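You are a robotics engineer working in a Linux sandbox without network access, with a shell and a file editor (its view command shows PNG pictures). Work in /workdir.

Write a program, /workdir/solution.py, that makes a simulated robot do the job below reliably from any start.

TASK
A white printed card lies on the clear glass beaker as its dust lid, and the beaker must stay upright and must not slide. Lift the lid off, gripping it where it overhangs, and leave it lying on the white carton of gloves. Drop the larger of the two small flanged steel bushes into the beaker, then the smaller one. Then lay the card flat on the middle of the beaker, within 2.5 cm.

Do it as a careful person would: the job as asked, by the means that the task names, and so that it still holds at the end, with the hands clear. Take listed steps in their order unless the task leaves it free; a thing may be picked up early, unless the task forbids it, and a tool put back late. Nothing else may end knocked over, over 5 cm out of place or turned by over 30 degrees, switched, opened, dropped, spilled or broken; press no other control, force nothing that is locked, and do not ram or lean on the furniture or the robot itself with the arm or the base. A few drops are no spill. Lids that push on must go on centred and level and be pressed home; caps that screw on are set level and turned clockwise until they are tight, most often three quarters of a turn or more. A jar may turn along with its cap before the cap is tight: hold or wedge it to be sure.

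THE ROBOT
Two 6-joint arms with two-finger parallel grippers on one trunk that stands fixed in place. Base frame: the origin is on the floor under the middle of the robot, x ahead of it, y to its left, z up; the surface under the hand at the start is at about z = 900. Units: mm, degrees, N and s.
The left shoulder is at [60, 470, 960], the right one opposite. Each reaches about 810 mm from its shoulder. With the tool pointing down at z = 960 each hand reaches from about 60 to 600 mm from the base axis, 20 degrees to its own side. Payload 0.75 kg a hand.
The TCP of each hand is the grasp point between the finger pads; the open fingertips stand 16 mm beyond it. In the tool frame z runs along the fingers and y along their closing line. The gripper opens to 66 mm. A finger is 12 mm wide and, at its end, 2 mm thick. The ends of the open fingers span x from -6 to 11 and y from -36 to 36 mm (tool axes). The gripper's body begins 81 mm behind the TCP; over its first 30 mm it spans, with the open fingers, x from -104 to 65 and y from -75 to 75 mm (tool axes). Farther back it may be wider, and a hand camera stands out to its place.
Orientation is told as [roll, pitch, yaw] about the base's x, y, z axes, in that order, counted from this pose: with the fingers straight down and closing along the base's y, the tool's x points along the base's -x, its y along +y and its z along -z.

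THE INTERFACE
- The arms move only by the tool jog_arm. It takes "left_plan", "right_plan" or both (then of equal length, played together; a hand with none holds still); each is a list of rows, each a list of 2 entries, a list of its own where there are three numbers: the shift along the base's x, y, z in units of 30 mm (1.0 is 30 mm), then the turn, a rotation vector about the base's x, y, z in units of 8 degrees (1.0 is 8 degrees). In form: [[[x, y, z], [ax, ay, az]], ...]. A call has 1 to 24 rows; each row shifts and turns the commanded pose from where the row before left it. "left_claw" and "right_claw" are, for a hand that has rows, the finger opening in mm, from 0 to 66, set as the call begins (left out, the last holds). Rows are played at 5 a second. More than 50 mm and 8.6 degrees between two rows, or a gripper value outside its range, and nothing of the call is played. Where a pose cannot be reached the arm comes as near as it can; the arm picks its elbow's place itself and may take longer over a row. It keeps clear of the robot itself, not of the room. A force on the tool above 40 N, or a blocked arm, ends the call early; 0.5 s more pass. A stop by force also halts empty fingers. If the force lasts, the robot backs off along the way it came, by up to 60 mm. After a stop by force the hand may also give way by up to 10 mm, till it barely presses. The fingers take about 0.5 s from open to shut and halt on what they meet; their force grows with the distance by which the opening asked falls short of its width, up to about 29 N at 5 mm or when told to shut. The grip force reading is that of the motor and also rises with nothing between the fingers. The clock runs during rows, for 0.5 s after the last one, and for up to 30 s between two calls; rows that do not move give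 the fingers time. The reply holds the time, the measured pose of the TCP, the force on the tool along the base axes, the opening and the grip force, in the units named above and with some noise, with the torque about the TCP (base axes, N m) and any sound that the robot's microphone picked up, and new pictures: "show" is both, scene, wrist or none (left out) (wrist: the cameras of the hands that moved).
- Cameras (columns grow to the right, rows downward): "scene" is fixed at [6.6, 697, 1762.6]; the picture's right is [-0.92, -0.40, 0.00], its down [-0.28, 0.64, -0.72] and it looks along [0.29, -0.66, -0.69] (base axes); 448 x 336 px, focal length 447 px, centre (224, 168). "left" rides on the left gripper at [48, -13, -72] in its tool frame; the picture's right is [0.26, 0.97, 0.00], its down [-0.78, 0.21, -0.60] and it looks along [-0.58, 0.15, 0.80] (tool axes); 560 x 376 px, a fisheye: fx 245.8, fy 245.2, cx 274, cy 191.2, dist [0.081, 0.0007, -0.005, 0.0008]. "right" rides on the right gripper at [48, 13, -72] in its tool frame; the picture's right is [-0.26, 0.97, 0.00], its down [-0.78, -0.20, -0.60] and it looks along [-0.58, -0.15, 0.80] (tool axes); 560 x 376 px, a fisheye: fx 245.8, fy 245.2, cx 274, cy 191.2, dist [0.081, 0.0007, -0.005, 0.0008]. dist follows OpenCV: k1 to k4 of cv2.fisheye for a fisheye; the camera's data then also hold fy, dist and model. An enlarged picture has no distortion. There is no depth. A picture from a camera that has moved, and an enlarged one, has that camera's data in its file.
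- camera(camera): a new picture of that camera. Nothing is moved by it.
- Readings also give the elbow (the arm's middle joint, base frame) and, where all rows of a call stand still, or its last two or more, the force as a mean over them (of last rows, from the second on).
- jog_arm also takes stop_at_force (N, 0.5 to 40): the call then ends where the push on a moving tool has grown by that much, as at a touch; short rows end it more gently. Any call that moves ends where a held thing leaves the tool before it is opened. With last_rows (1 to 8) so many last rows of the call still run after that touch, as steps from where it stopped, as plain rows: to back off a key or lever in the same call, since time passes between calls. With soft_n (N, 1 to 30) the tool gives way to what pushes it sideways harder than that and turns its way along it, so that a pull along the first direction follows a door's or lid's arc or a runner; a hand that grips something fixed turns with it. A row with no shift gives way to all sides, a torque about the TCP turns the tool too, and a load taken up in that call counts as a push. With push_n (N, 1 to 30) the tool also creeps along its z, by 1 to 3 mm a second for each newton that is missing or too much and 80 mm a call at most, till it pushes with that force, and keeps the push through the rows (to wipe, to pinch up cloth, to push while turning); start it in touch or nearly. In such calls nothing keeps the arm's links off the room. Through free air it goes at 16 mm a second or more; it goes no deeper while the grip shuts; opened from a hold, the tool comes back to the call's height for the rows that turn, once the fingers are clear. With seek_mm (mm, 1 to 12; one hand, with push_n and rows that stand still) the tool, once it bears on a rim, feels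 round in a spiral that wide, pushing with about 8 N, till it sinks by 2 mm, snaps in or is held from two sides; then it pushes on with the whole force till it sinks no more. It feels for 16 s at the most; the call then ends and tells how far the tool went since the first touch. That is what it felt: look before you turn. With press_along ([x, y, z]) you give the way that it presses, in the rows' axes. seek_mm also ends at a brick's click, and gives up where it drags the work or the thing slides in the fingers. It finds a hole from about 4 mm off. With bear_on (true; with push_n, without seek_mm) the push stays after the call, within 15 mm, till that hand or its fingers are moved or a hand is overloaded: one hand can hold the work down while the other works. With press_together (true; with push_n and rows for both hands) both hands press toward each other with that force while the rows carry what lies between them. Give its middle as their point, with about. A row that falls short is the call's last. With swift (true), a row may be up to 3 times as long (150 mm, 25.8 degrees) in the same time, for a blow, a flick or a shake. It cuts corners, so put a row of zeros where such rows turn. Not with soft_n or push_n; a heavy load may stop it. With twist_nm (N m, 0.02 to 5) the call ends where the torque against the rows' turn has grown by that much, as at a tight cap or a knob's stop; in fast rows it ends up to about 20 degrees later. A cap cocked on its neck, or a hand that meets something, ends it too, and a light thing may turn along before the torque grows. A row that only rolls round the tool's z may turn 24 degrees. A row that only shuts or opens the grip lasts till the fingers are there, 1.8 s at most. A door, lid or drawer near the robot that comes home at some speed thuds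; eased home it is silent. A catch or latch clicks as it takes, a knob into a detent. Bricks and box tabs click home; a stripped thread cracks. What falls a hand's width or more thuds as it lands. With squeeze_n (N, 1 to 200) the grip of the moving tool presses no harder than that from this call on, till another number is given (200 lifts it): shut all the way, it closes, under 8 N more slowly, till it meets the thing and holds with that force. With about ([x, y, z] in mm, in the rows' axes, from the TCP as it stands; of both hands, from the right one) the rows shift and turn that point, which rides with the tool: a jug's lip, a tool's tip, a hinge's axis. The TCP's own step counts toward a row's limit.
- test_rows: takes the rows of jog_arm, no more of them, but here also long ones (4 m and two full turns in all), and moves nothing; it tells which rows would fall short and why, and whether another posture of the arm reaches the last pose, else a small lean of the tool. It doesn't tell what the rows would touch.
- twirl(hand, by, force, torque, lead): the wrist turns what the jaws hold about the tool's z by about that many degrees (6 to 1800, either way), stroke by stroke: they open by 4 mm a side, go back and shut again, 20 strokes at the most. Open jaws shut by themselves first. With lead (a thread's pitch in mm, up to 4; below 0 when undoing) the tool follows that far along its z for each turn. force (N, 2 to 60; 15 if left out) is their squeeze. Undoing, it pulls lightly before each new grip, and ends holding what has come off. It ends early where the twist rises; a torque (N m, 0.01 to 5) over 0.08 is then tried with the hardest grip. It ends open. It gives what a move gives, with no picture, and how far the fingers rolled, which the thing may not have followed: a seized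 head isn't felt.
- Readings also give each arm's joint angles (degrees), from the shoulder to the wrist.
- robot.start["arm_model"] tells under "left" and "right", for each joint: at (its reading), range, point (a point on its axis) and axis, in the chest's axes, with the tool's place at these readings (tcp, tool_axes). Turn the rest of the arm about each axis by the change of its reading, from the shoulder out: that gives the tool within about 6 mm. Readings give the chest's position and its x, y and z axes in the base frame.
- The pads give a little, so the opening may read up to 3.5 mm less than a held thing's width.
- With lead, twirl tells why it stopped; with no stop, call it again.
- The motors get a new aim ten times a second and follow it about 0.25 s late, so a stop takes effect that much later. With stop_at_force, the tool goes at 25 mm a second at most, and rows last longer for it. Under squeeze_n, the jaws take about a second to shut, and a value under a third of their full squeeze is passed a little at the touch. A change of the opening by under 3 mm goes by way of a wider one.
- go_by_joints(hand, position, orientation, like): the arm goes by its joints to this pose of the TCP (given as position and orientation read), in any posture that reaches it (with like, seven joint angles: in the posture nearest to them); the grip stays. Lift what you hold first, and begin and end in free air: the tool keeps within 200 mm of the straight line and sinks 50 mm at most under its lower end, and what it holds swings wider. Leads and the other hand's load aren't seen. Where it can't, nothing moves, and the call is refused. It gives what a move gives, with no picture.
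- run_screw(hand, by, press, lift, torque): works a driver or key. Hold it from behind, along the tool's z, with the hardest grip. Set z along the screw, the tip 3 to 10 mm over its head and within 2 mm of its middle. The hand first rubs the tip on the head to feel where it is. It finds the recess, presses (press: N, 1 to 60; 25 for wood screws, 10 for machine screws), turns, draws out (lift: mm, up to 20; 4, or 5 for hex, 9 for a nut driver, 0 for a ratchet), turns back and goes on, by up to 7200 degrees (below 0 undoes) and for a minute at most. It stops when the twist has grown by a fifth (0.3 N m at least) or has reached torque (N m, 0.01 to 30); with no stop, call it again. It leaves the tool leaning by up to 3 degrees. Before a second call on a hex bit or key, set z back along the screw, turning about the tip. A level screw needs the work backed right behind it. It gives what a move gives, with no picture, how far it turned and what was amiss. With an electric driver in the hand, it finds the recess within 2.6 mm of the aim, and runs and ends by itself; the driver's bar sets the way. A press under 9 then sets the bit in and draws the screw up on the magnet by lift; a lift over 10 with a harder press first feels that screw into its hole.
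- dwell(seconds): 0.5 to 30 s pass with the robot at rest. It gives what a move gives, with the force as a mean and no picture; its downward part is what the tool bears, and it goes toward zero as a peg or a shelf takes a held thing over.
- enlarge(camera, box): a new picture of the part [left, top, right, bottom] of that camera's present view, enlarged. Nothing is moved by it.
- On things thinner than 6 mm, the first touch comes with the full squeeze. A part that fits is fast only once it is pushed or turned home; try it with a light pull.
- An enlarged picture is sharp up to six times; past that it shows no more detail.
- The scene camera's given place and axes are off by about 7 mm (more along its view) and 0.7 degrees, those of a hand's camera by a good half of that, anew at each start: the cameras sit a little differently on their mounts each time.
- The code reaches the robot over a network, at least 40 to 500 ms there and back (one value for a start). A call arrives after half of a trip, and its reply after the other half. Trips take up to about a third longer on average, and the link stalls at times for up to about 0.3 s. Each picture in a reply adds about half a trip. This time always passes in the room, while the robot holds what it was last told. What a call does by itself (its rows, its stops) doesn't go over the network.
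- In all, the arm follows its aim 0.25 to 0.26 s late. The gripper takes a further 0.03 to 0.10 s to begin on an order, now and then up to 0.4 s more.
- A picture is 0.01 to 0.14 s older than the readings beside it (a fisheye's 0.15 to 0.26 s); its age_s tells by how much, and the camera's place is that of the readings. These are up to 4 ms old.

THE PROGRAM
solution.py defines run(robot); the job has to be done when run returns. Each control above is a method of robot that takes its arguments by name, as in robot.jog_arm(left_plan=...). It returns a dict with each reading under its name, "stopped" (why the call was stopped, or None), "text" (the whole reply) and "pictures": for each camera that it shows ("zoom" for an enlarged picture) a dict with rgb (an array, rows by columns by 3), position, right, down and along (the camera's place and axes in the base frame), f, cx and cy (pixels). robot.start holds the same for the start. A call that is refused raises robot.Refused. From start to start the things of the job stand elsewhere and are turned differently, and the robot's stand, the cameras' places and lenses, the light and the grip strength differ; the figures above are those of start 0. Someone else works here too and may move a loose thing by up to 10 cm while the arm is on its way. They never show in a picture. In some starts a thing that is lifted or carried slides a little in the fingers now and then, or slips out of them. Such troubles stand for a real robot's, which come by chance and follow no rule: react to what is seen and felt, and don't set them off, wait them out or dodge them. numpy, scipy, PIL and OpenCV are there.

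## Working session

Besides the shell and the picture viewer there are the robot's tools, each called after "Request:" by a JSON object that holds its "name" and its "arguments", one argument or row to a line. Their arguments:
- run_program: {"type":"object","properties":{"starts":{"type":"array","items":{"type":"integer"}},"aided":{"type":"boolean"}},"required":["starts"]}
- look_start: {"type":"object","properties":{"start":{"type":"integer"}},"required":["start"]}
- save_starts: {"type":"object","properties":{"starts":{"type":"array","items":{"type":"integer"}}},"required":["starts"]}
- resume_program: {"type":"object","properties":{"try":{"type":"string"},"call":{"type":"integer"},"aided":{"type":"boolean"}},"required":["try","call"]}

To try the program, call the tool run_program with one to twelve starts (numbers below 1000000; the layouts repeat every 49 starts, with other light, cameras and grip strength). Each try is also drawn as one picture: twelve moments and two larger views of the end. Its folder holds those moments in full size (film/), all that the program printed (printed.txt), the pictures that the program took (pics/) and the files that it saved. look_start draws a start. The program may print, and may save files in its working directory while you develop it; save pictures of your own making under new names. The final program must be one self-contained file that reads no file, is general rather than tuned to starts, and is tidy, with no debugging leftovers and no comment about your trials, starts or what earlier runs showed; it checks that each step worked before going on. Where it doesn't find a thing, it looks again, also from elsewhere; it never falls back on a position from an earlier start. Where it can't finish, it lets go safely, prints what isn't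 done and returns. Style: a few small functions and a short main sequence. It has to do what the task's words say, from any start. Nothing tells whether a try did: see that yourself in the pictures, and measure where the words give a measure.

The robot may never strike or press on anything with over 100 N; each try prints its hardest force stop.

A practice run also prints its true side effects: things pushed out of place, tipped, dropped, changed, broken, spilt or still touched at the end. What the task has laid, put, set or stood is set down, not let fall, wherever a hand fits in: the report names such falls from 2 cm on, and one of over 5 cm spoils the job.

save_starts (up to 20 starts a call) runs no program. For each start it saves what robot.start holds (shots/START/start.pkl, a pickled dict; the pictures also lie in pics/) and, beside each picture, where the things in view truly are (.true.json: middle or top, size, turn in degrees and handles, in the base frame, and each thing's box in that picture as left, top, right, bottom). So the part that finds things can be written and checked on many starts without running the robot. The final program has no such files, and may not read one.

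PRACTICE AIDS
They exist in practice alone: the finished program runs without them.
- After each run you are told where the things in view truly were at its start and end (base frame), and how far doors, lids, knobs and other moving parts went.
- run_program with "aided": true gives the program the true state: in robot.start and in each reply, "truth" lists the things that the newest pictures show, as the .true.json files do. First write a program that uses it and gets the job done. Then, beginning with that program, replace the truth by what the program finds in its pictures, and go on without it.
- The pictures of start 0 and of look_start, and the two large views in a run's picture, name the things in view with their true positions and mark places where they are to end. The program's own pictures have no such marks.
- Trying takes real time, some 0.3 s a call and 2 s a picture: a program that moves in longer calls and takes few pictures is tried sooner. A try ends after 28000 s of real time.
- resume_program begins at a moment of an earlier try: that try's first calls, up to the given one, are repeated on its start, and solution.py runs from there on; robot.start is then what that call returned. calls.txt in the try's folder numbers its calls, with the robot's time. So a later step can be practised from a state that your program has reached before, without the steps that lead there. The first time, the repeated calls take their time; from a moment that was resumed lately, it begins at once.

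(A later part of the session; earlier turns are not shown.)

Request:
{"name": "run_program", "arguments": {
  "starts": [31,32,33,34,35,36,20,24,27,29,6,14],
  "aided": true
}}

```text
start 31: the program ran to its end; ended at 628 s after 225 calls; force stops 0; side effects: none; picture: runs/015_start31/film.png
truly, at the start (base frame, mm): batch card middle [481.0, 49.0, 996.0], turned -86.0 degrees; box of nitrile gloves middle [338.0, -291.0, 933.0], turned 179.0 degrees; large flanged bush middle [276.0, -170.0, 911.0], turned 51.0 degrees; lab beaker middle [483.0, 49.0, 947.0], turned -176.0 degrees; small flanged bush middle [351.0, -86.0, 910.0], turned 79.0 degrees; green pass bin middle [325.0, 350.0, 927.0], turned 90.0 degrees; bench brush middle [400.0, 660.0, 917.0], turned 175.0 degrees; ink pad middle [600.0, 455.0, 908.0], turned -90.0 degrees; cleaning sponge middle [570.0, 660.0, 916.0]; green circuit board middle [581.0, -145.0, 910.0], turned 94.0 degrees; green circuit board middle [581.0, -71.0, 910.0], turned 86.0 degrees; green circuit board middle [581.0, -219.0, 910.0], turned 93.0 degrees; shims drawer middle [392.0, -215.0, 763.0], slid to 0.0 (shut 0.0, open 340.0)
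truly, at the end (base frame, mm): batch card middle [479.0, 51.0, 996.0], turned -85.0 degrees; box of nitrile gloves middle [338.0, -291.0, 933.0], turned 179.0 degrees; large flanged bush middle [498.0, 54.0, 915.0], turned 34.0 degrees; lab beaker middle [483.0, 49.0, 947.0], turned -176.0 degrees; small flanged bush middle [473.0, 53.0, 913.0], turned 98.0 degrees; green pass bin middle [325.0, 350.0, 927.0], turned 90.0 degrees; small silver module middle [580.0, -483.0, 918.0], turned 87.0 degrees; small silver module middle [580.0, -428.0, 918.0], turned 89.0 degrees; ink pad middle [600.0, 455.0, 908.0], turned -90.0 degrees; small silver module middle [580.0, -373.0, 918.0], turned 91.0 degrees; small silver module middle [580.0, -318.0, 918.0], turned 93.0 degrees; black module tray middle [610.0, -400.0, 906.0], turned 90.0 degrees; small silver module middle [640.0, -483.0, 918.0], turned 88.0 degrees; small silver module middle [640.0, -428.0, 918.0], turned 90.0 degrees; small silver module middle [640.0, -373.0, 918.0], turned 92.0 degrees
truly, parts that move: shims drawer slides from 0 (shut) to 340 (open) mm: 0 at the start, 0 to 0 on the way, 0 at the end; bench scale tare button slides from 0 (shut) to 2 (open) mm: -0 at the start, -0 to -0 on the way, -0 at the end; gauge plunger slides from 0 (shut) to 20 (open) mm: -0 at the start, -0 to -0 on the way, -0 at the end; marking press lever turns from 0 (shut) to 80 (open) degrees: -0 at the start, -0 to -0 on the way, -0 at the end; press ram slides from -1 (shut) to 52 (open) mm: -0 at the start, -0 to -0 on the way, -0 at the end; tools drawer slides from 0 (shut) to 340 (open) mm: 0 at the start, 0 to 0 on the way, 0 at the end; height gauge slide slides from 0 (shut) to 80 (open) mm: 80 at the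 start, 80 to 80 on the way, 80 at the end
Done.

start 32: the program ran to its end; ended at 639 s after 228 calls; force stops 0; side effects: none; picture: runs/015_start32/film.png
truly, at the start (base frame, mm): batch card middle [475.0, 100.0, 996.0], turned 180.0 degrees; box of nitrile gloves middle [388.0, -219.0, 933.0], turned 122.0 degrees; large flanged bush middle [335.0, 209.0, 911.0], turned -92.0 degrees; lab beaker middle [475.0, 98.0, 947.0], turned 90.0 degrees; small flanged bush middle [321.0, 137.0, 910.0], turned 63.0 degrees; small silver module middle [580.0, -333.0, 918.0], turned 87.0 degrees; red reject bin middle [560.0, 330.0, 927.0], turned 90.0 degrees; green circuit board middle [581.0, 79.0, 910.0], turned 86.0 degrees; green pass bin middle [325.0, 500.0, 927.0], turned 90.0 degrees; small silver module middle [580.0, -278.0, 918.0], turned 89.0 degrees; green circuit board middle [581.0, 5.0, 910.0], turned 94.0 degrees; small silver module middle [640.0, -333.0, 918.0], turned 88.0 degrees; small silver module middle [580.0, -223.0, 918.0], turned 91.0 degrees; green circuit board middle [639.0, 79.0, 910.0], turned 92.0 degrees
truly, at the end (base frame, mm): batch card middle [481.0, 94.0, 996.0], turned 175.0 degrees; box of nitrile gloves middle [388.0, -219.0, 933.0], turned 122.0 degrees; large flanged bush middle [480.0, 92.0, 915.0], turned -91.0 degrees; lab beaker middle [475.0, 98.0, 947.0], turned 90.0 degrees; small flanged bush middle [478.0, 93.0, 937.0], turned 63.0 degrees; green pass bin middle [325.0, 500.0, 927.0], turned 90.0 degrees; red reject bin middle [560.0, 330.0, 927.0], turned 90.0 degrees; small silver module middle [580.0, -333.0, 918.0], turned 87.0 degrees; ink pad middle [600.0, 605.0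, 908.0], turned -90.0 degrees; small silver module middle [580.0, -278.0, 918.0], turned 89.0 degrees; rubber stamp middle [665.0, 445.0, 936.0], turned 94.0 degrees
truly, parts that move: tools drawer slides from 0 (shut) to 340 (open) mm: 0 at the start, 0 to 0 on the way, 0 at the end; marking press lever turns from 0 (shut) to 80 (open) degrees: -0 at the start, -0 to -0 on the way, -0 at the end; press ram slides from -1 (shut) to 52 (open) mm: -0 at the start, -0 to -0 on the way, -0 at the end; gauge plunger slides from 0 (shut) to 20 (open) mm: -0 at the start, -0 to -0 on the way, -0 at the end; bench scale tare button slides from 0 (shut) to 2 (open) mm: -0 at the start, -0 to -0 on the way, -0 at the end; shims drawer slides from 0 (shut) to 340 (open) mm: 0 at the start, 0 to 0 on the way, 0 at the end; packing drawer slides from 0 (shut) to 340 (open) mm: 0 at the start, 0 to 0 on the way, 0 at the end; spares drawer slides from 0 (shut) to 340 (open) mm: 0 at the start, 0 to 0 on the way, 0 at the end
Done.

start 33: the program ran to its end; ended at 737 s after 246 calls; force stops 0; side effects: none; picture: runs/015_start33/film.png
truly, at the start (base frame, mm): batch card middle [572.0, 30.0, 996.0], turned 20.0 degrees; box of nitrile gloves middle [370.0, -285.0, 933.0], turned 163.0 degrees; large flanged bush middle [302.0, -41.0, 911.0], turned 41.0 degrees; lab beaker middle [571.0, 32.0, 947.0], turned -70.0 degrees; small flanged bush middle [402.0, 94.0, 910.0], turned 27.0 degrees; green pass bin middle [400.0, 335.0, 927.0], turned 90.0 degrees
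truly, at the end (base frame, mm): batch card middle [573.0, 31.0, 996.0], turned 19.0 degrees; box of nitrile gloves middle [370.0, -285.0, 933.0], turned 163.0 degrees; large flanged bush middle [581.0, 23.0, 916.0], turned 36.0 degrees; lab beaker middle [572.0, 31.0, 947.0], turned -70.0 degrees; small flanged bush middle [587.0, 18.0, 931.0], turned 51.0 degrees; green pass bin middle [400.0, 335.0, 927.0], turned 90.0 degrees; small silver module middle [655.0, -497.0, 918.0], turned 87.0 degrees; ink pad middle [675.0, 440.0, 908.0], turned -90.0 degrees; small silver module middle [655.0, -442.0, 918.0], turned 89.0 degrees
truly, parts that move: shims drawer slides from 0 (shut) to 340 (open) mm: 0 at the start, 0 to 0 on the way, 0 at the end; gauge plunger slides from 0 (shut) to 20 (open) mm: -0 at the start, -0 to -0 on the way, -0 at the end; bench scale tare button slides from 0 (shut) to 2 (open) mm: -0 at the start, -0 to -0 on the way, -0 at the end; marking press lever turns from 0 (shut) to 80 (open) degrees: -0 at the start, -0 to -0 on the way, -0 at the end; tools drawer slides from 0 (shut) to 340 (open) mm: 0 at the start, 0 to 0 on the way, 0 at the end; press ram slides from -1 (shut) to 52 (open) mm: -0 at the start, -0 to -0 on the way, -0 at the end; packing drawer slides from 0 (shut) to 340 (open) mm: 0 at the start, 0 to 0 on the way, 0 at the end; spares drawer slides from 0 (shut) to 340 (open) mm: 0 at the start, 0 to 0 on the way, 0 at the end
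Done.

start 34: the program ran to its end; ended at 669 s after 228 calls; force stops 0; side effects: none; picture: runs/015_start34/film.png
truly, at the start (base frame, mm): batch card middle [508.0, 27.0, 996.0], turned 83.0 degrees; box of nitrile gloves middle [374.0, -175.0, 933.0], turned -126.0 degrees; large flanged bush middle [315.0, -2.0, 911.0], turned -42.0 degrees; lab beaker middle [506.0, 27.0, 947.0], turned -7.0 degrees; small flanged bush middle [375.0, 3.0, 910.0], turned -78.0 degrees; green pass bin middle [350.0, 382.0, 927.0], turned 90.0 degrees; bench brush middle [400.0, 660.0, 917.0], turned 175.0 degrees; ink pad middle [625.0, 487.0, 908.0], turned -90.0 degrees; cleaning sponge middle [570.0, 660.0, 916.0]; green circuit board middle [606.0, -113.0, 910.0], turned 94.0 degrees
truly, at the end (base frame, mm): batch card middle [510.0, 27.0, 996.0], turned 114.0 degrees; box of nitrile gloves middle [374.0, -175.0, 933.0], turned -126.0 degrees; large flanged bush middle [522.0, 16.0, 915.0], turned -24.0 degrees; lab beaker middle [506.0, 27.0, 947.0], turned -7.0 degrees; small flanged bush middle [495.0, 40.0, 913.0], turned -136.0 degrees; green pass bin middle [350.0, 382.0, 927.0], turned 90.0 degrees; small silver module middle [605.0, -451.0, 918.0], turned 87.0 degrees; ink pad middle [625.0, 487.0, 908.0], turned -90.0 degrees; small silver module middle [605.0, -396.0, 918.0], turned 89.0 degrees; small silver module middle [605.0, -341.0, 918.0], turned 91.0 degrees
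truly, parts that move: shims drawer slides from 0 (shut) to 340 (open) mm: 0 at the start, 0 to 0 on the way, 0 at the end; tools drawer slides from 0 (shut) to 340 (open) mm: 0 at the start, 0 to 0 on the way, 0 at the end; bench scale tare button slides from 0 (shut) to 2 (open) mm: -0 at the start, -0 to -0 on the way, -0 at the end; gauge plunger slides from 0 (shut) to 20 (open) mm: -0 at the start, -0 to -0 on the way, -0 at the end; marking press lever turns from 0 (shut) to 80 (open) degrees: -0 at the start, -0 to -0 on the way, -0 at the end; height gauge slide slides from 0 (shut) to 80 (open) mm: 80 at the start, 80 to 80 on the way, 80 at the end; press ram slides from -1 (shut) to 52 (open) mm: -0 at the start, -0 to -0 on the way, -0 at the end; spares drawer slides from 0 (shut) to 340 (open) mm: 0 at the start, 0 to 0 on the way, 0 at the end
Done.

start 35: the program ran to its end; ended at 630 s after 221 calls; force stops 0; side effects: none; picture: runs/015_start35/film.png
truly, at the start (base frame, mm): batch card middle [554.0, 214.0, 996.0], turned 156.0 degrees; box of nitrile gloves middle [427.0, -227.0, 933.0], turned 110.0 degrees; large flanged bush middle [339.0, 50.0, 911.0], turned 116.0 degrees; lab beaker middle [553.0, 212.0, 947.0], turned 66.0 degrees; small flanged bush middle [419.0, 222.0, 910.0], turned 144.0 degrees; green pass bin middle [323.0, 500.0, 927.0], turned 90.0 degrees; small silver module middle [578.0, -333.0, 918.0], turned 87.0 degrees; red reject bin middle [558.0, 330.0, 927.0], turned 90.0 degrees; small silver module middle [578.0, -278.0, 918.0], turned 89.0 degrees; green circuit board middle [579.0, 79.0, 910.0], turned 86.0 degrees; small silver module middle [638.0, -333.0, 918.0], turned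 88.0 degrees; small silver module middle [578.0, -223.0, 918.0], turned 91.0 degrees
truly, at the end (base frame, mm): batch card middle [553.0, 213.0, 996.0], turned 156.0 degrees; box of nitrile gloves middle [427.0, -227.0, 933.0], turned 110.0 degrees; large flanged bush middle [555.0, 212.0, 915.0], turned 152.0 degrees; lab beaker middle [553.0, 212.0, 947.0], turned 66.0 degrees; small flanged bush middle [572.0, 216.0, 916.0], turned 10.0 degrees; green pass bin middle [323.0, 500.0, 927.0], turned 90.0 degrees; red reject bin middle [558.0, 330.0, 927.0], turned 90.0 degrees; small silver module middle [578.0, -333.0, 918.0], turned 87.0 degrees; ink pad middle [598.0, 605.0, 908.0], turned -90.0 degrees; small silver module middle [578.0, -278.0, 918.0], turned 89.0 degrees; rubber stamp middle [663.0, 445.0, 936.0], turned 94.0 degrees
truly, parts that move: tools drawer slides from 0 (shut) to 340 (open) mm: 0 at the start, 0 to 0 on the way, 0 at the end; marking press lever turns from 0 (shut) to 80 (open) degrees: -0 at the start, -0 to -0 on the way, -0 at the end; press ram slides from -1 (shut) to 52 (open) mm: -0 at the start, -0 to -0 on the way, -0 at the end; gauge plunger slides from 0 (shut) to 20 (open) mm: -0 at the start, -0 to -0 on the way, -0 at the end; bench scale tare button slides from 0 (shut) to 2 (open) mm: -0 at the start, -0 to -0 on the way, -0 at the end; shims drawer slides from 0 (shut) to 340 (open) mm: 0 at the start, 0 to 0 on the way, 0 at the end; height gauge slide slides from 0 (shut) to 80 (open) mm: 80 at the start, 80 to 80 on the way, 80 at the end; packing drawer slides from 0 (shut) to 340 (open) mm: 0 at the start, 0 to 0 on the way, 0 at the end
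Done.

start 36: the program ran to its end; ended at 661 s after 235 calls; force stops 0; side effects: none; picture: runs/015_start36/film.png
truly, at the start (base frame, mm): batch card middle [520.0, 74.0, 996.0], turned -112.0 degrees; box of nitrile gloves middle [478.0, -236.0, 933.0], turned 56.0 degrees; large flanged bush middle [416.0, -52.0, 911.0], turned 5.0 degrees; lab beaker middle [522.0, 74.0, 947.0], turned 158.0 degrees; small flanged bush middle [345.0, 50.0, 910.0], turned -139.0 degrees; green pass bin middle [436.0, 350.0, 927.0], turned 90.0 degrees
truly, at the end (base frame, mm): batch card middle [520.0, 79.0, 996.0], turned -114.0 degrees; box of nitrile gloves middle [478.0, -236.0, 933.0], turned 56.0 degrees; large flanged bush middle [504.0, 82.0, 915.0], turned 15.0 degrees; lab beaker middle [521.0, 74.0, 947.0], turned 158.0 degrees; small flanged bush middle [537.0, 68.0, 913.0], turned -111.0 degrees; green pass bin middle [436.0, 350.0, 927.0], turned 90.0 degrees; bench brush middle [450.0, 660.0, 917.0], turned 175.0 degrees
truly, parts that move: shims drawer slides from 0 (shut) to 340 (open) mm: 0 at the start, 0 to 0 on the way, 0 at the end; tools drawer slides from 0 (shut) to 340 (open) mm: 0 at the start, 0 to 0 on the way, 0 at the end; gauge plunger slides from 0 (shut) to 20 (open) mm: -0 at the start, -0 to -0 on the way, -0 at the end; marking press lever turns from 0 (shut) to 80 (open) degrees: -0 at the start, -0 to -0 on the way, -0 at the end; press ram slides from -1 (shut) to 52 (open) mm: -0 at the start, -0 to -0 on the way, -0 at the end; bench scale tare button slides from 0 (shut) to 2 (open) mm: -0 at the start, -0 to -0 on the way, -0 at the end; height gauge slide slides from 0 (shut) to 80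 (open) mm: 80 at the start, 80 to 80 on the way, 80 at the end; spares drawer slides from 0 (shut) to 340 (open) mm: 0 at the start, 0 to 0 on the way, 0 at the end
Trouble: the small bush is no longer where it was
Done.

start 20: the program ran to its end; ended at 623 s after 232 calls; force stops 0; side effects: none; picture: runs/015_start20/film.png
truly, at the start (base frame, mm): batch card middle [491.0, 38.0, 996.0], turned -104.0 degrees; box of nitrile gloves middle [306.0, -282.0, 933.0], turned -1.0 degrees; large flanged bush middle [313.0, -106.0, 911.0], turned -100.0 degrees; lab beaker middle [493.0, 38.0, 947.0], turned 166.0 degrees; small flanged bush middle [311.0, 69.0, 910.0], turned -17.0 degrees; green pass bin middle [276.0, 350.0, 927.0], turned 90.0 degrees; red reject bin middle [511.0, 180.0, 927.0], turned 90.0 degrees; green circuit board middle [532.0, -145.0, 910.0], turned 94.0 degrees; green circuit board middle [532.0, -71.0, 910.0], turned 86.0 degrees; green circuit board middle [532.0, -219.0, 910.0], turned 93.0 degrees; blue board tray middle [561.0, -145.0, 904.0], turned 90.0 degrees; small silver module middle [531.0, -318.0, 918.0], turned 93.0 degrees; green circuit board middle [590.0, -145.0, 910.0], turned 91.0 degrees; green circuit board middle [590.0, -71.0, 910.0], turned 92.0 degrees; shims drawer middle [392.0, -215.0, 763.0], slid to 0.0 (shut 0.0, open 340.0); tools drawer middle [392.0, 226.0, 763.0], slid to 0.0 (shut 0.0, open 340.0)
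truly, at the end (base frame, mm): batch card middle [496.0, 40.0, 996.0], turned -104.0 degrees; box of nitrile gloves middle [306.0, -282.0, 933.0], turned -1.0 degrees; large flanged bush middle [503.0, 50.0, 915.0], turned -110.0 degrees; lab beaker middle [493.0, 38.0, 947.0], turned 166.0 degrees; small flanged bush middle [478.0, 27.0, 913.0], turned -36.0 degrees; green pass bin middle [276.0, 350.0, 927.0], turned 90.0 degrees; small silver module middle [531.0, -483.0, 918.0], turned 87.0 degrees; bench brush middle [400.0, 660.0, 917.0], turned 175.0 degrees; small silver module middle [531.0, -428.0, 918.0], turned 89.0 degrees; ink pad middle [551.0, 455.0, 908.0], turned -90.0 degrees; small silver module middle [531.0, -373.0, 918.0], turned 91.0 degrees; small silver module middle [531.0, -318.0, 918.0], turned 93.0 degrees; small silver module middle [591.0, -483.0, 918.0], turned 88.0 degrees; black module tray middle [561.0, -400.0, 906.0], turned 90.0 degrees; small silver module middle [591.0, -428.0, 918.0], turned 90.0 degrees; small silver module middle [591.0, -373.0, 918.0], turned 92.0 degrees
truly, parts that move: shims drawer slides from 0 (shut) to 340 (open) mm: 0 at the start, 0 to 0 on the way, 0 at the end; tools drawer slides from 0 (shut) to 340 (open) mm: 0 at the start, 0 to 0 on the way, 0 at the end; bench scale tare button slides from 0 (shut) to 2 (open) mm: -0 at the start, -0 to -0 on the way, -0 at the end; gauge plunger slides from 0 (shut) to 20 (open) mm: -0 at the start, -0 to -0 on the way, -0 at the end; marking press lever turns from 0 (shut) to 80 (open) degrees: -0 at the start, -0 to -0 on the way, -0 at the end; press ram slides from -1 (shut) to 52 (open) mm: -0 at the start, -0 to -0 on the way, -0 at the end
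Done.

start 24: the program ran to its end; ended at 674 s after 255 calls; force stops 0; side effects: none; picture: runs/015_start24/film.png
truly, at the start (base frame, mm): batch card middle [552.0, 28.0, 996.0], turned -86.0 degrees; box of nitrile gloves middle [369.0, -309.0, 933.0], turned -59.0 degrees; large flanged bush middle [243.0, -106.0, 911.0], turned -1.0 degrees; lab beaker middle [554.0, 28.0, 947.0], turned -176.0 degrees; small flanged bush middle [269.0, 113.0, 910.0], turned -141.0 degrees; green pass bin middle [304.0, 350.0, 927.0], turned 90.0 degrees; bench brush middle [400.0, 660.0, 917.0], turned 175.0 degrees; green circuit board middle [560.0, -145.0, 910.0], turned 94.0 degrees; ink pad middle [579.0, 455.0, 908.0], turned -90.0 degrees; green circuit board middle [560.0, -219.0, 910.0], turned 93.0 degrees; green circuit board middle [560.0, -71.0, 910.0], turned 86.0 degrees; small silver module middle [559.0, -318.0, 918.0], turned 93.0 degrees; blue board tray middle [589.0, -145.0, 904.0], turned 90.0 degrees; green circuit board middle [618.0, -145.0, 910.0], turned 91.0 degrees; small silver module middle [559.0, -373.0, 918.0], turned 91.0 degrees; cleaning sponge middle [570.0, 660.0, 916.0]
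truly, at the end (base frame, mm): batch card middle [553.0, 31.0, 996.0], turned -85.0 degrees; box of nitrile gloves middle [369.0, -309.0, 933.0], turned -59.0 degrees; large flanged bush middle [536.0, 31.0, 916.0], turned -29.0 degrees; lab beaker middle [553.0, 28.0, 947.0], turned -176.0 degrees; small flanged bush middle [571.0, 21.0, 914.0], turned -147.0 degrees; green pass bin middle [304.0, 350.0, 927.0], turned 90.0 degrees; bench brush middle [400.0, 660.0, 917.0], turned 175.0 degrees; small silver module middle [559.0, -483.0, 918.0], turned 87.0 degrees; small silver module middle [559.0, -428.0, 918.0], turned 89.0 degrees; ink pad middle [579.0, 455.0, 908.0], turned -90.0 degrees; small silver module middle [559.0, -373.0, 918.0], turned 91.0 degrees; small silver module middle [559.0, -318.0, 918.0], turned 93.0 degrees; black module tray middle [589.0, -400.0, 906.0], turned 90.0 degrees; small silver module middle [619.0, -483.0, 918.0], turned 88.0 degrees; small silver module middle [619.0, -428.0, 918.0], turned 90.0 degrees; cleaning sponge middle [570.0, 660.0, 916.0]
truly, parts that move: shims drawer slides from 0 (shut) to 340 (open) mm: 0 at the start, 0 to 0 on the way, 0 at the end; bench scale tare button slides from 0 (shut) to 2 (open) mm: -0 at the start, -0 to -0 on the way, -0 at the end; gauge plunger slides from 0 (shut) to 20 (open) mm: -0 at the start, -0 to -0 on the way, -0 at the end; marking press lever turns from 0 (shut) to 80 (open) degrees: -0 at the start, -0 to -0 on the way, -0 at the end; tools drawer slides from 0 (shut) to 340 (open) mm: 0 at the start, 0 to 0 on the way, 0 at the end; press ram slides from -1 (shut) to 52 (open) mm: -0 at the start, -0 to -0 on the way, -0 at the end; spares drawer slides from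 0 (shut) to 340 (open) mm: 0 at the start, 0 to 0 on the way, 0 at the end; packing drawer slides from 0 (shut) to 340 (open) mm: 0 at the start, 0 to 0 on the way, 0 at the end
Trouble: the small bush is no longer where it was
Done.

start 27: the program ran to its end; ended at 672 s after 237 calls; force stops 0; side effects: none; picture: runs/015_start27/film.png
truly, at the start (base frame, mm): batch card middle [472.0, -123.0, 996.0], turned 147.0 degrees; box of nitrile gloves middle [307.0, -364.0, 933.0], turned 6.0 degrees; large flanged bush middle [272.0, -60.0, 911.0], turned -100.0 degrees; lab beaker middle [471.0, -124.0, 947.0], turned 57.0 degrees; small flanged bush middle [262.0, 67.0, 910.0], turned -27.0 degrees; bench brush middle [400.0, 610.0, 917.0], turned 175.0 degrees; green pass bin middle [318.0, 300.0, 927.0], turned 90.0 degrees; green circuit board middle [574.0, -269.0, 910.0], turned 93.0 degrees; small silver module middle [573.0, -368.0, 918.0], turned 93.0 degrees; green circuit board middle [574.0, -195.0, 910.0], turned 94.0 degrees; ink pad middle [593.0, 405.0, 908.0], turned -90.0 degrees; small silver module middle [573.0, -423.0, 918.0], turned 91.0 degrees; cleaning sponge middle [570.0, 610.0, 916.0]; green circuit board middle [574.0, -121.0, 910.0], turned 86.0 degrees; blue board tray middle [603.0, -195.0, 904.0], turned 90.0 degrees; small silver module middle [573.0, -478.0, 918.0], turned 89.0 degrees
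truly, at the end (base frame, mm): batch card middle [472.0, -125.0, 996.0], turned 147.0 degrees; box of nitrile gloves middle [307.0, -364.0, 933.0], turned 6.0 degrees; large flanged bush middle [484.0, -112.0, 916.0], turned -31.0 degrees; lab beaker middle [471.0, -125.0, 947.0], turned 57.0 degrees; small flanged bush middle [462.0, -139.0, 914.0], turned 130.0 degrees; green pass bin middle [318.0, 300.0, 927.0], turned 90.0 degrees; small silver module middle [573.0, -478.0, 918.0], turned 89.0 degrees; small silver module middle [573.0, -423.0, 918.0], turned 91.0 degrees; small silver module middle [573.0, -533.0, 918.0], turned 87.0 degrees; ink pad middle [593.0, 405.0, 908.0], turned -90.0 degrees; small silver module middle [573.0, -368.0, 918.0], turned 93.0 degrees; black module tray middle [603.0, -450.0, 906.0], turned 90.0 degrees; small silver module middle [633.0, -478.0, 918.0], turned 90.0 degrees; small silver module middle [633.0, -423.0, 918.0], turned 92.0 degrees; small silver module middle [633.0, -533.0, 918.0], turned 88.0 degrees
truly, parts that move: shims drawer slides from 0 (shut) to 340 (open) mm: 0 at the start, 0 to 0 on the way, 0 at the end; bench scale tare button slides from 0 (shut) to 2 (open) mm: -0 at the start, -0 to -0 on the way, -0 at the end; gauge plunger slides from 0 (shut) to 20 (open) mm: -0 at the start, -0 to -0 on the way, -0 at the end; tools drawer slides from 0 (shut) to 340 (open) mm: 0 at the start, 0 to 0 on the way, 0 at the end; marking press lever turns from 0 (shut) to 80 (open) degrees: -0 at the start, -0 to -0 on the way, -0 at the end; spares drawer slides from 0 (shut) to 340 (open) mm: 0 at the start, 0 to 0 on the way, 0 at the end; packing drawer slides from 0 (shut) to 340 (open) mm: 0 at the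 start, 0 to 0 on the way, 0 at the end
Trouble: the large bush is no longer where it was
Done.

start 29: the program ran to its end; ended at 670 s after 224 calls; force stops 0; side effects: none; picture: runs/015_start29/film.png
truly, at the start (base frame, mm): batch card middle [503.0, 1.0, 996.0], turned 150.0 degrees; box of nitrile gloves middle [413.0, -337.0, 933.0], turned 0.0 degrees; large flanged bush middle [261.0, -183.0, 911.0], turned -76.0 degrees; lab beaker middle [502.0, -1.0, 947.0], turned 60.0 degrees; small flanged bush middle [275.0, 59.0, 910.0], turned 151.0 degrees; bench brush middle [400.0, 610.0, 917.0], turned 175.0 degrees; green pass bin middle [313.0, 300.0, 927.0], turned 90.0 degrees; green circuit board middle [569.0, -195.0, 910.0], turned 94.0 degrees; green circuit board middle [569.0, -269.0, 910.0], turned 93.0 degrees; green circuit board middle [569.0, -121.0, 910.0], turned 86.0 degrees; ink pad middle [588.0, 405.0, 908.0], turned -90.0 degrees; cleaning sponge middle [570.0, 610.0, 916.0]; blue board tray middle [598.0, -195.0, 904.0], turned 90.0 degrees; small silver module middle [568.0, -368.0, 918.0], turned 93.0 degrees; green circuit board middle [627.0, -195.0, 910.0], turned 91.0 degrees; green circuit board middle [627.0, -121.0, 910.0], turned 92.0 degrees
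truly, at the end (base frame, mm): batch card middle [503.0, 0.0, 996.0], turned 150.0 degrees; box of nitrile gloves middle [413.0, -337.0, 933.0], turned 0.0 degrees; large flanged bush middle [513.0, 17.0, 915.0], turned -86.0 degrees; lab beaker middle [503.0, 1.0, 947.0], turned 60.0 degrees; small flanged bush middle [519.0, -4.0, 913.0], turned -78.0 degrees; bench brush middle [400.0, 610.0, 917.0], turned 175.0 degrees; green pass bin middle [313.0, 300.0, 927.0], turned 90.0 degrees; small silver module middle [568.0, -478.0, 918.0], turned 89.0 degrees; small silver module middle [568.0, -423.0, 918.0], turned 91.0 degrees; small silver module middle [568.0, -533.0, 918.0], turned 87.0 degrees; small silver module middle [568.0, -368.0, 918.0], turned 93.0 degrees; ink pad middle [588.0, 405.0, 908.0], turned -90.0 degrees; cleaning sponge middle [570.0, 610.0, 916.0]; black module tray middle [598.0, -450.0, 906.0], turned 90.0 degrees; small silver module middle [628.0, -478.0, 918.0], turned 90.0 degrees; small silver module middle [628.0, -423.0, 918.0], turned 92.0 degrees
truly, parts that move: shims drawer slides from 0 (shut) to 340 (open) mm: 0 at the start, 0 to 0 on the way, 0 at the end; bench scale tare button slides from 0 (shut) to 2 (open) mm: -0 at the start, -0 to -0 on the way, -0 at the end; gauge plunger slides from 0 (shut) to 20 (open) mm: -0 at the start, -0 to -0 on the way, -0 at the end; tools drawer slides from 0 (shut) to 340 (open) mm: 0 at the start, 0 to 0 on the way, 0 at the end; marking press lever turns from 0 (shut) to 80 (open) degrees: -0 at the start, -0 to -0 on the way, -0 at the end; press ram slides from -1 (shut) to 52 (open) mm: -0 at the start, -0 to -0 on the way, -0 at the end; height gauge slide slides from 0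 (shut) to 80 (open) mm: 80 at the start, 80 to 80 on the way, 80 at the end
Trouble: the large bush is no longer where it was
Done.

start 6: the program ran to its end; ended at 1052 s after 381 calls; force stops 0; side effects: none; picture: runs/015_start6/film.png
truly, at the start (base frame, mm): batch card middle [481.0, 38.0, 996.0], turned -29.0 degrees; box of nitrile gloves middle [380.0, -194.0, 933.0], turned -152.0 degrees; large flanged bush middle [387.0, 29.0, 911.0], turned -173.0 degrees; lab beaker middle [482.0, 40.0, 947.0], turned -119.0 degrees; small flanged bush middle [239.0, 352.0, 910.0], turned 43.0 degrees; small silver module middle [575.0, -283.0, 918.0], turned 87.0 degrees; green circuit board middle [576.0, 129.0, 910.0], turned 86.0 degrees; green circuit board middle [576.0, 55.0, 910.0], turned 94.0 degrees; small silver module middle [575.0, -228.0, 918.0], turned 89.0 degrees; green circuit board middle [576.0, -19.0, 910.0], turned 93.0 degrees
truly, at the end (base frame, mm): batch card middle [482.0, 42.0, 996.0], turned -27.0 degrees; box of nitrile gloves middle [380.0, -194.0, 933.0], turned -151.0 degrees; large flanged bush middle [489.0, 26.0, 915.0], turned 177.0 degrees; lab beaker middle [482.0, 40.0, 947.0], turned -119.0 degrees; red reject bin middle [555.0, 380.0, 927.0], turned 90.0 degrees; small silver module middle [575.0, -283.0, 918.0], turned 87.0 degrees; rubber stamp middle [660.0, 495.0, 936.0], turned 94.0 degrees
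truly, parts that move: red emergency stop slides from 0 (shut) to 8 (open) mm: 0 at the start, 0 to 0 on the way, 0 at the end; marking press lever turns from 0 (shut) to 80 (open) degrees: -0 at the start, -0 to -0 on the way, -0 at the end; tools drawer slides from 0 (shut) to 340 (open) mm: 0 at the start, 0 to 0 on the way, 0 at the end; press ram slides from -1 (shut) to 52 (open) mm: -0 at the start, -0 to -0 on the way, -0 at the end; height gauge slide slides from 0 (shut) to 80 (open) mm: 80 at the start, 80 to 80 on the way, 80 at the end; shims drawer slides from 0 (shut) to 340 (open) mm: 0 at the start, 0 to 0 on the way, 0 at the end; bench scale tare button slides from 0 (shut) to 2 (open) mm: -0 at the start, -0 to -0 on the way, -0 at the end; white reset key slides from 0 (shut) to 4 (open) mm: -0 at the start, -0 to -0 on the way, -0 at the end
Trouble: the right camera has too few good views of the card
Trouble: the card is nowhere to be seen
Done.

start 14: the program ran to its end; ended at 891 s after 322 calls; force stops 0; side effects: none; picture: runs/015_start14/film.png
truly, at the start (base frame, mm): batch card middle [525.0, -91.0, 996.0], turned 69.0 degrees; box of nitrile gloves middle [373.0, -264.0, 933.0], turned -26.0 degrees; large flanged bush middle [293.0, -118.0, 911.0], turned -98.0 degrees; lab beaker middle [523.0, -90.0, 947.0], turned -21.0 degrees; small flanged bush middle [365.0, -24.0, 910.0], turned 52.0 degrees; green pass bin middle [361.0, 350.0, 927.0], turned 90.0 degrees; bench brush middle [450.0, 660.0, 917.0], turned 175.0 degrees; green circuit board middle [617.0, -219.0, 910.0], turned 93.0 degrees; ink pad middle [636.0, 455.0, 908.0], turned -90.0 degrees; green circuit board middle [617.0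, -145.0, 910.0], turned 94.0 degrees; small silver module middle [616.0, -317.0, 918.0], turned 93.0 degrees; green circuit board middle [617.0, -71.0, 910.0], turned 86.0 degrees; shims drawer middle [442.0, -215.0, 763.0], slid to 0.0 (shut 0.0, open 340.0); small silver module middle [616.0, -372.0, 918.0], turned 91.0 degrees; blue board tray middle [646.0, -145.0, 904.0], turned 90.0 degrees
truly, at the end (base frame, mm): batch card middle [522.0, -91.0, 996.0], turned -51.0 degrees; box of nitrile gloves middle [373.0, -264.0, 933.0], turned -26.0 degrees; large flanged bush middle [527.0, -82.0, 915.0], turned -136.0 degrees; lab beaker middle [524.0, -89.0, 947.0], turned -21.0 degrees; small flanged bush middle [528.0, -82.0, 937.0], turned 15.0 degrees; green pass bin middle [361.0, 350.0, 927.0], turned 90.0 degrees; small silver module middle [616.0, -482.0, 918.0], turned 87.0 degrees; small silver module middle [616.0, -427.0, 918.0], turned 89.0 degrees; small silver module middle [616.0, -372.0, 918.0], turned 91.0 degrees; small silver module middle [616.0, -317.0, 918.0], turned 93.0 degrees; black module tray middle [646.0, -400.0, 906.0], turned 90.0 degrees
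truly, parts that move: shims drawer slides from 0 (shut) to 340 (open) mm: 0 at the start, 0 to 0 on the way, 0 at the end; tools drawer slides from 0 (shut) to 340 (open) mm: 0 at the start, 0 to 0 on the way, 0 at the end; bench scale tare button slides from 0 (shut) to 2 (open) mm: -0 at the start, -0 to -0 on the way, -0 at the end; gauge plunger slides from 0 (shut) to 20 (open) mm: -0 at the start, -0 to -0 on the way, -0 at the end; marking press lever turns from 0 (shut) to 80 (open) degrees: -0 at the start, -0 to -0 on the way, -0 at the end; press ram slides from -1 (shut) to 52 (open) mm: -0 at the start, -0 to -0 on the way, -0 at the end; spares drawer slides from 0 (shut) to 340 (open) mm: 0 at the start, 0 to 0 on the way, 0 at the end
Trouble: the left camera has too few good views of the card
Done.
```

```bash
cd /workdir && ls && ls src dev runs | head -150 && wc -l src/*.py && cat /tmp/mc1.txt | tail -30
```

```text
dev
pics
runs
shots
solution.py
src
start0
dev:
base0.py
base1.py
base2.py
cal.pkl
dry.py
dry2.py
exp1.py
exp2.py
f1.py
kin0.py
lay.png
lib.py
m.png
mc.py
mont.py
neg.py
pnp0.py
sc0.png
sc12.png
sc18.png
sc6.png
src_v1
sub.py
sum1.sh
sum2.sh
t1.py
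t2.py
t3.py
t4.py
t5.py
t6.py
t7.py
t8.py
tab.py
tab2.py
u1.py
u2.py
u2.sh
u3.py
u4.py
u5.py
v1.py
v10.py
v11.py
v2.py
v3.py
v4.py
v5.py
v6.py
v7.py
v8.py
v9.py
w.png
wrap.py

runs:
003_start0
004_start0
004_start15
004_start3
004_start9
005_start0
006_start0
007_start3
008_start0
009_start0
010_start10
011_start0
011_start1
011_start13
011_start2
011_start3
011_start4
012_start10
012_start11
012_start12
012_start14
012_start15
012_start16
012_start17
012_start5
012_start6
012_start7
012_start8
012_start9
013_start18
013_start19
013_start20
013_start21
013_start22
013_start23
013_start24
013_start25
013_start26
013_start27
013_start28
013_start29
014_start19
014_start20
014_start21
014_start22
014_start23
014_start24
014_start25
014_start26
014_start27
014_start28
014_start29
014_start30
015_start14
015_start20
015_start24
015_start27
015_start29
015_start31
015_start32
015_start33
015_start34
015_start35
015_start36
015_start6

src:
a_core.py
b_see.py
c_world.py
d_plan.py
e_main.py
  314 src/a_core.py
  195 src/b_see.py
   56 src/c_world.py
  110 src/d_plan.py
  204 src/e_main.py
  879 total
16 small bush [492.3  73. ] beaker [ 542. -117.] [161, 236] [('r', False, np.True_), ('l', np.True_, False)]
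n 148
```

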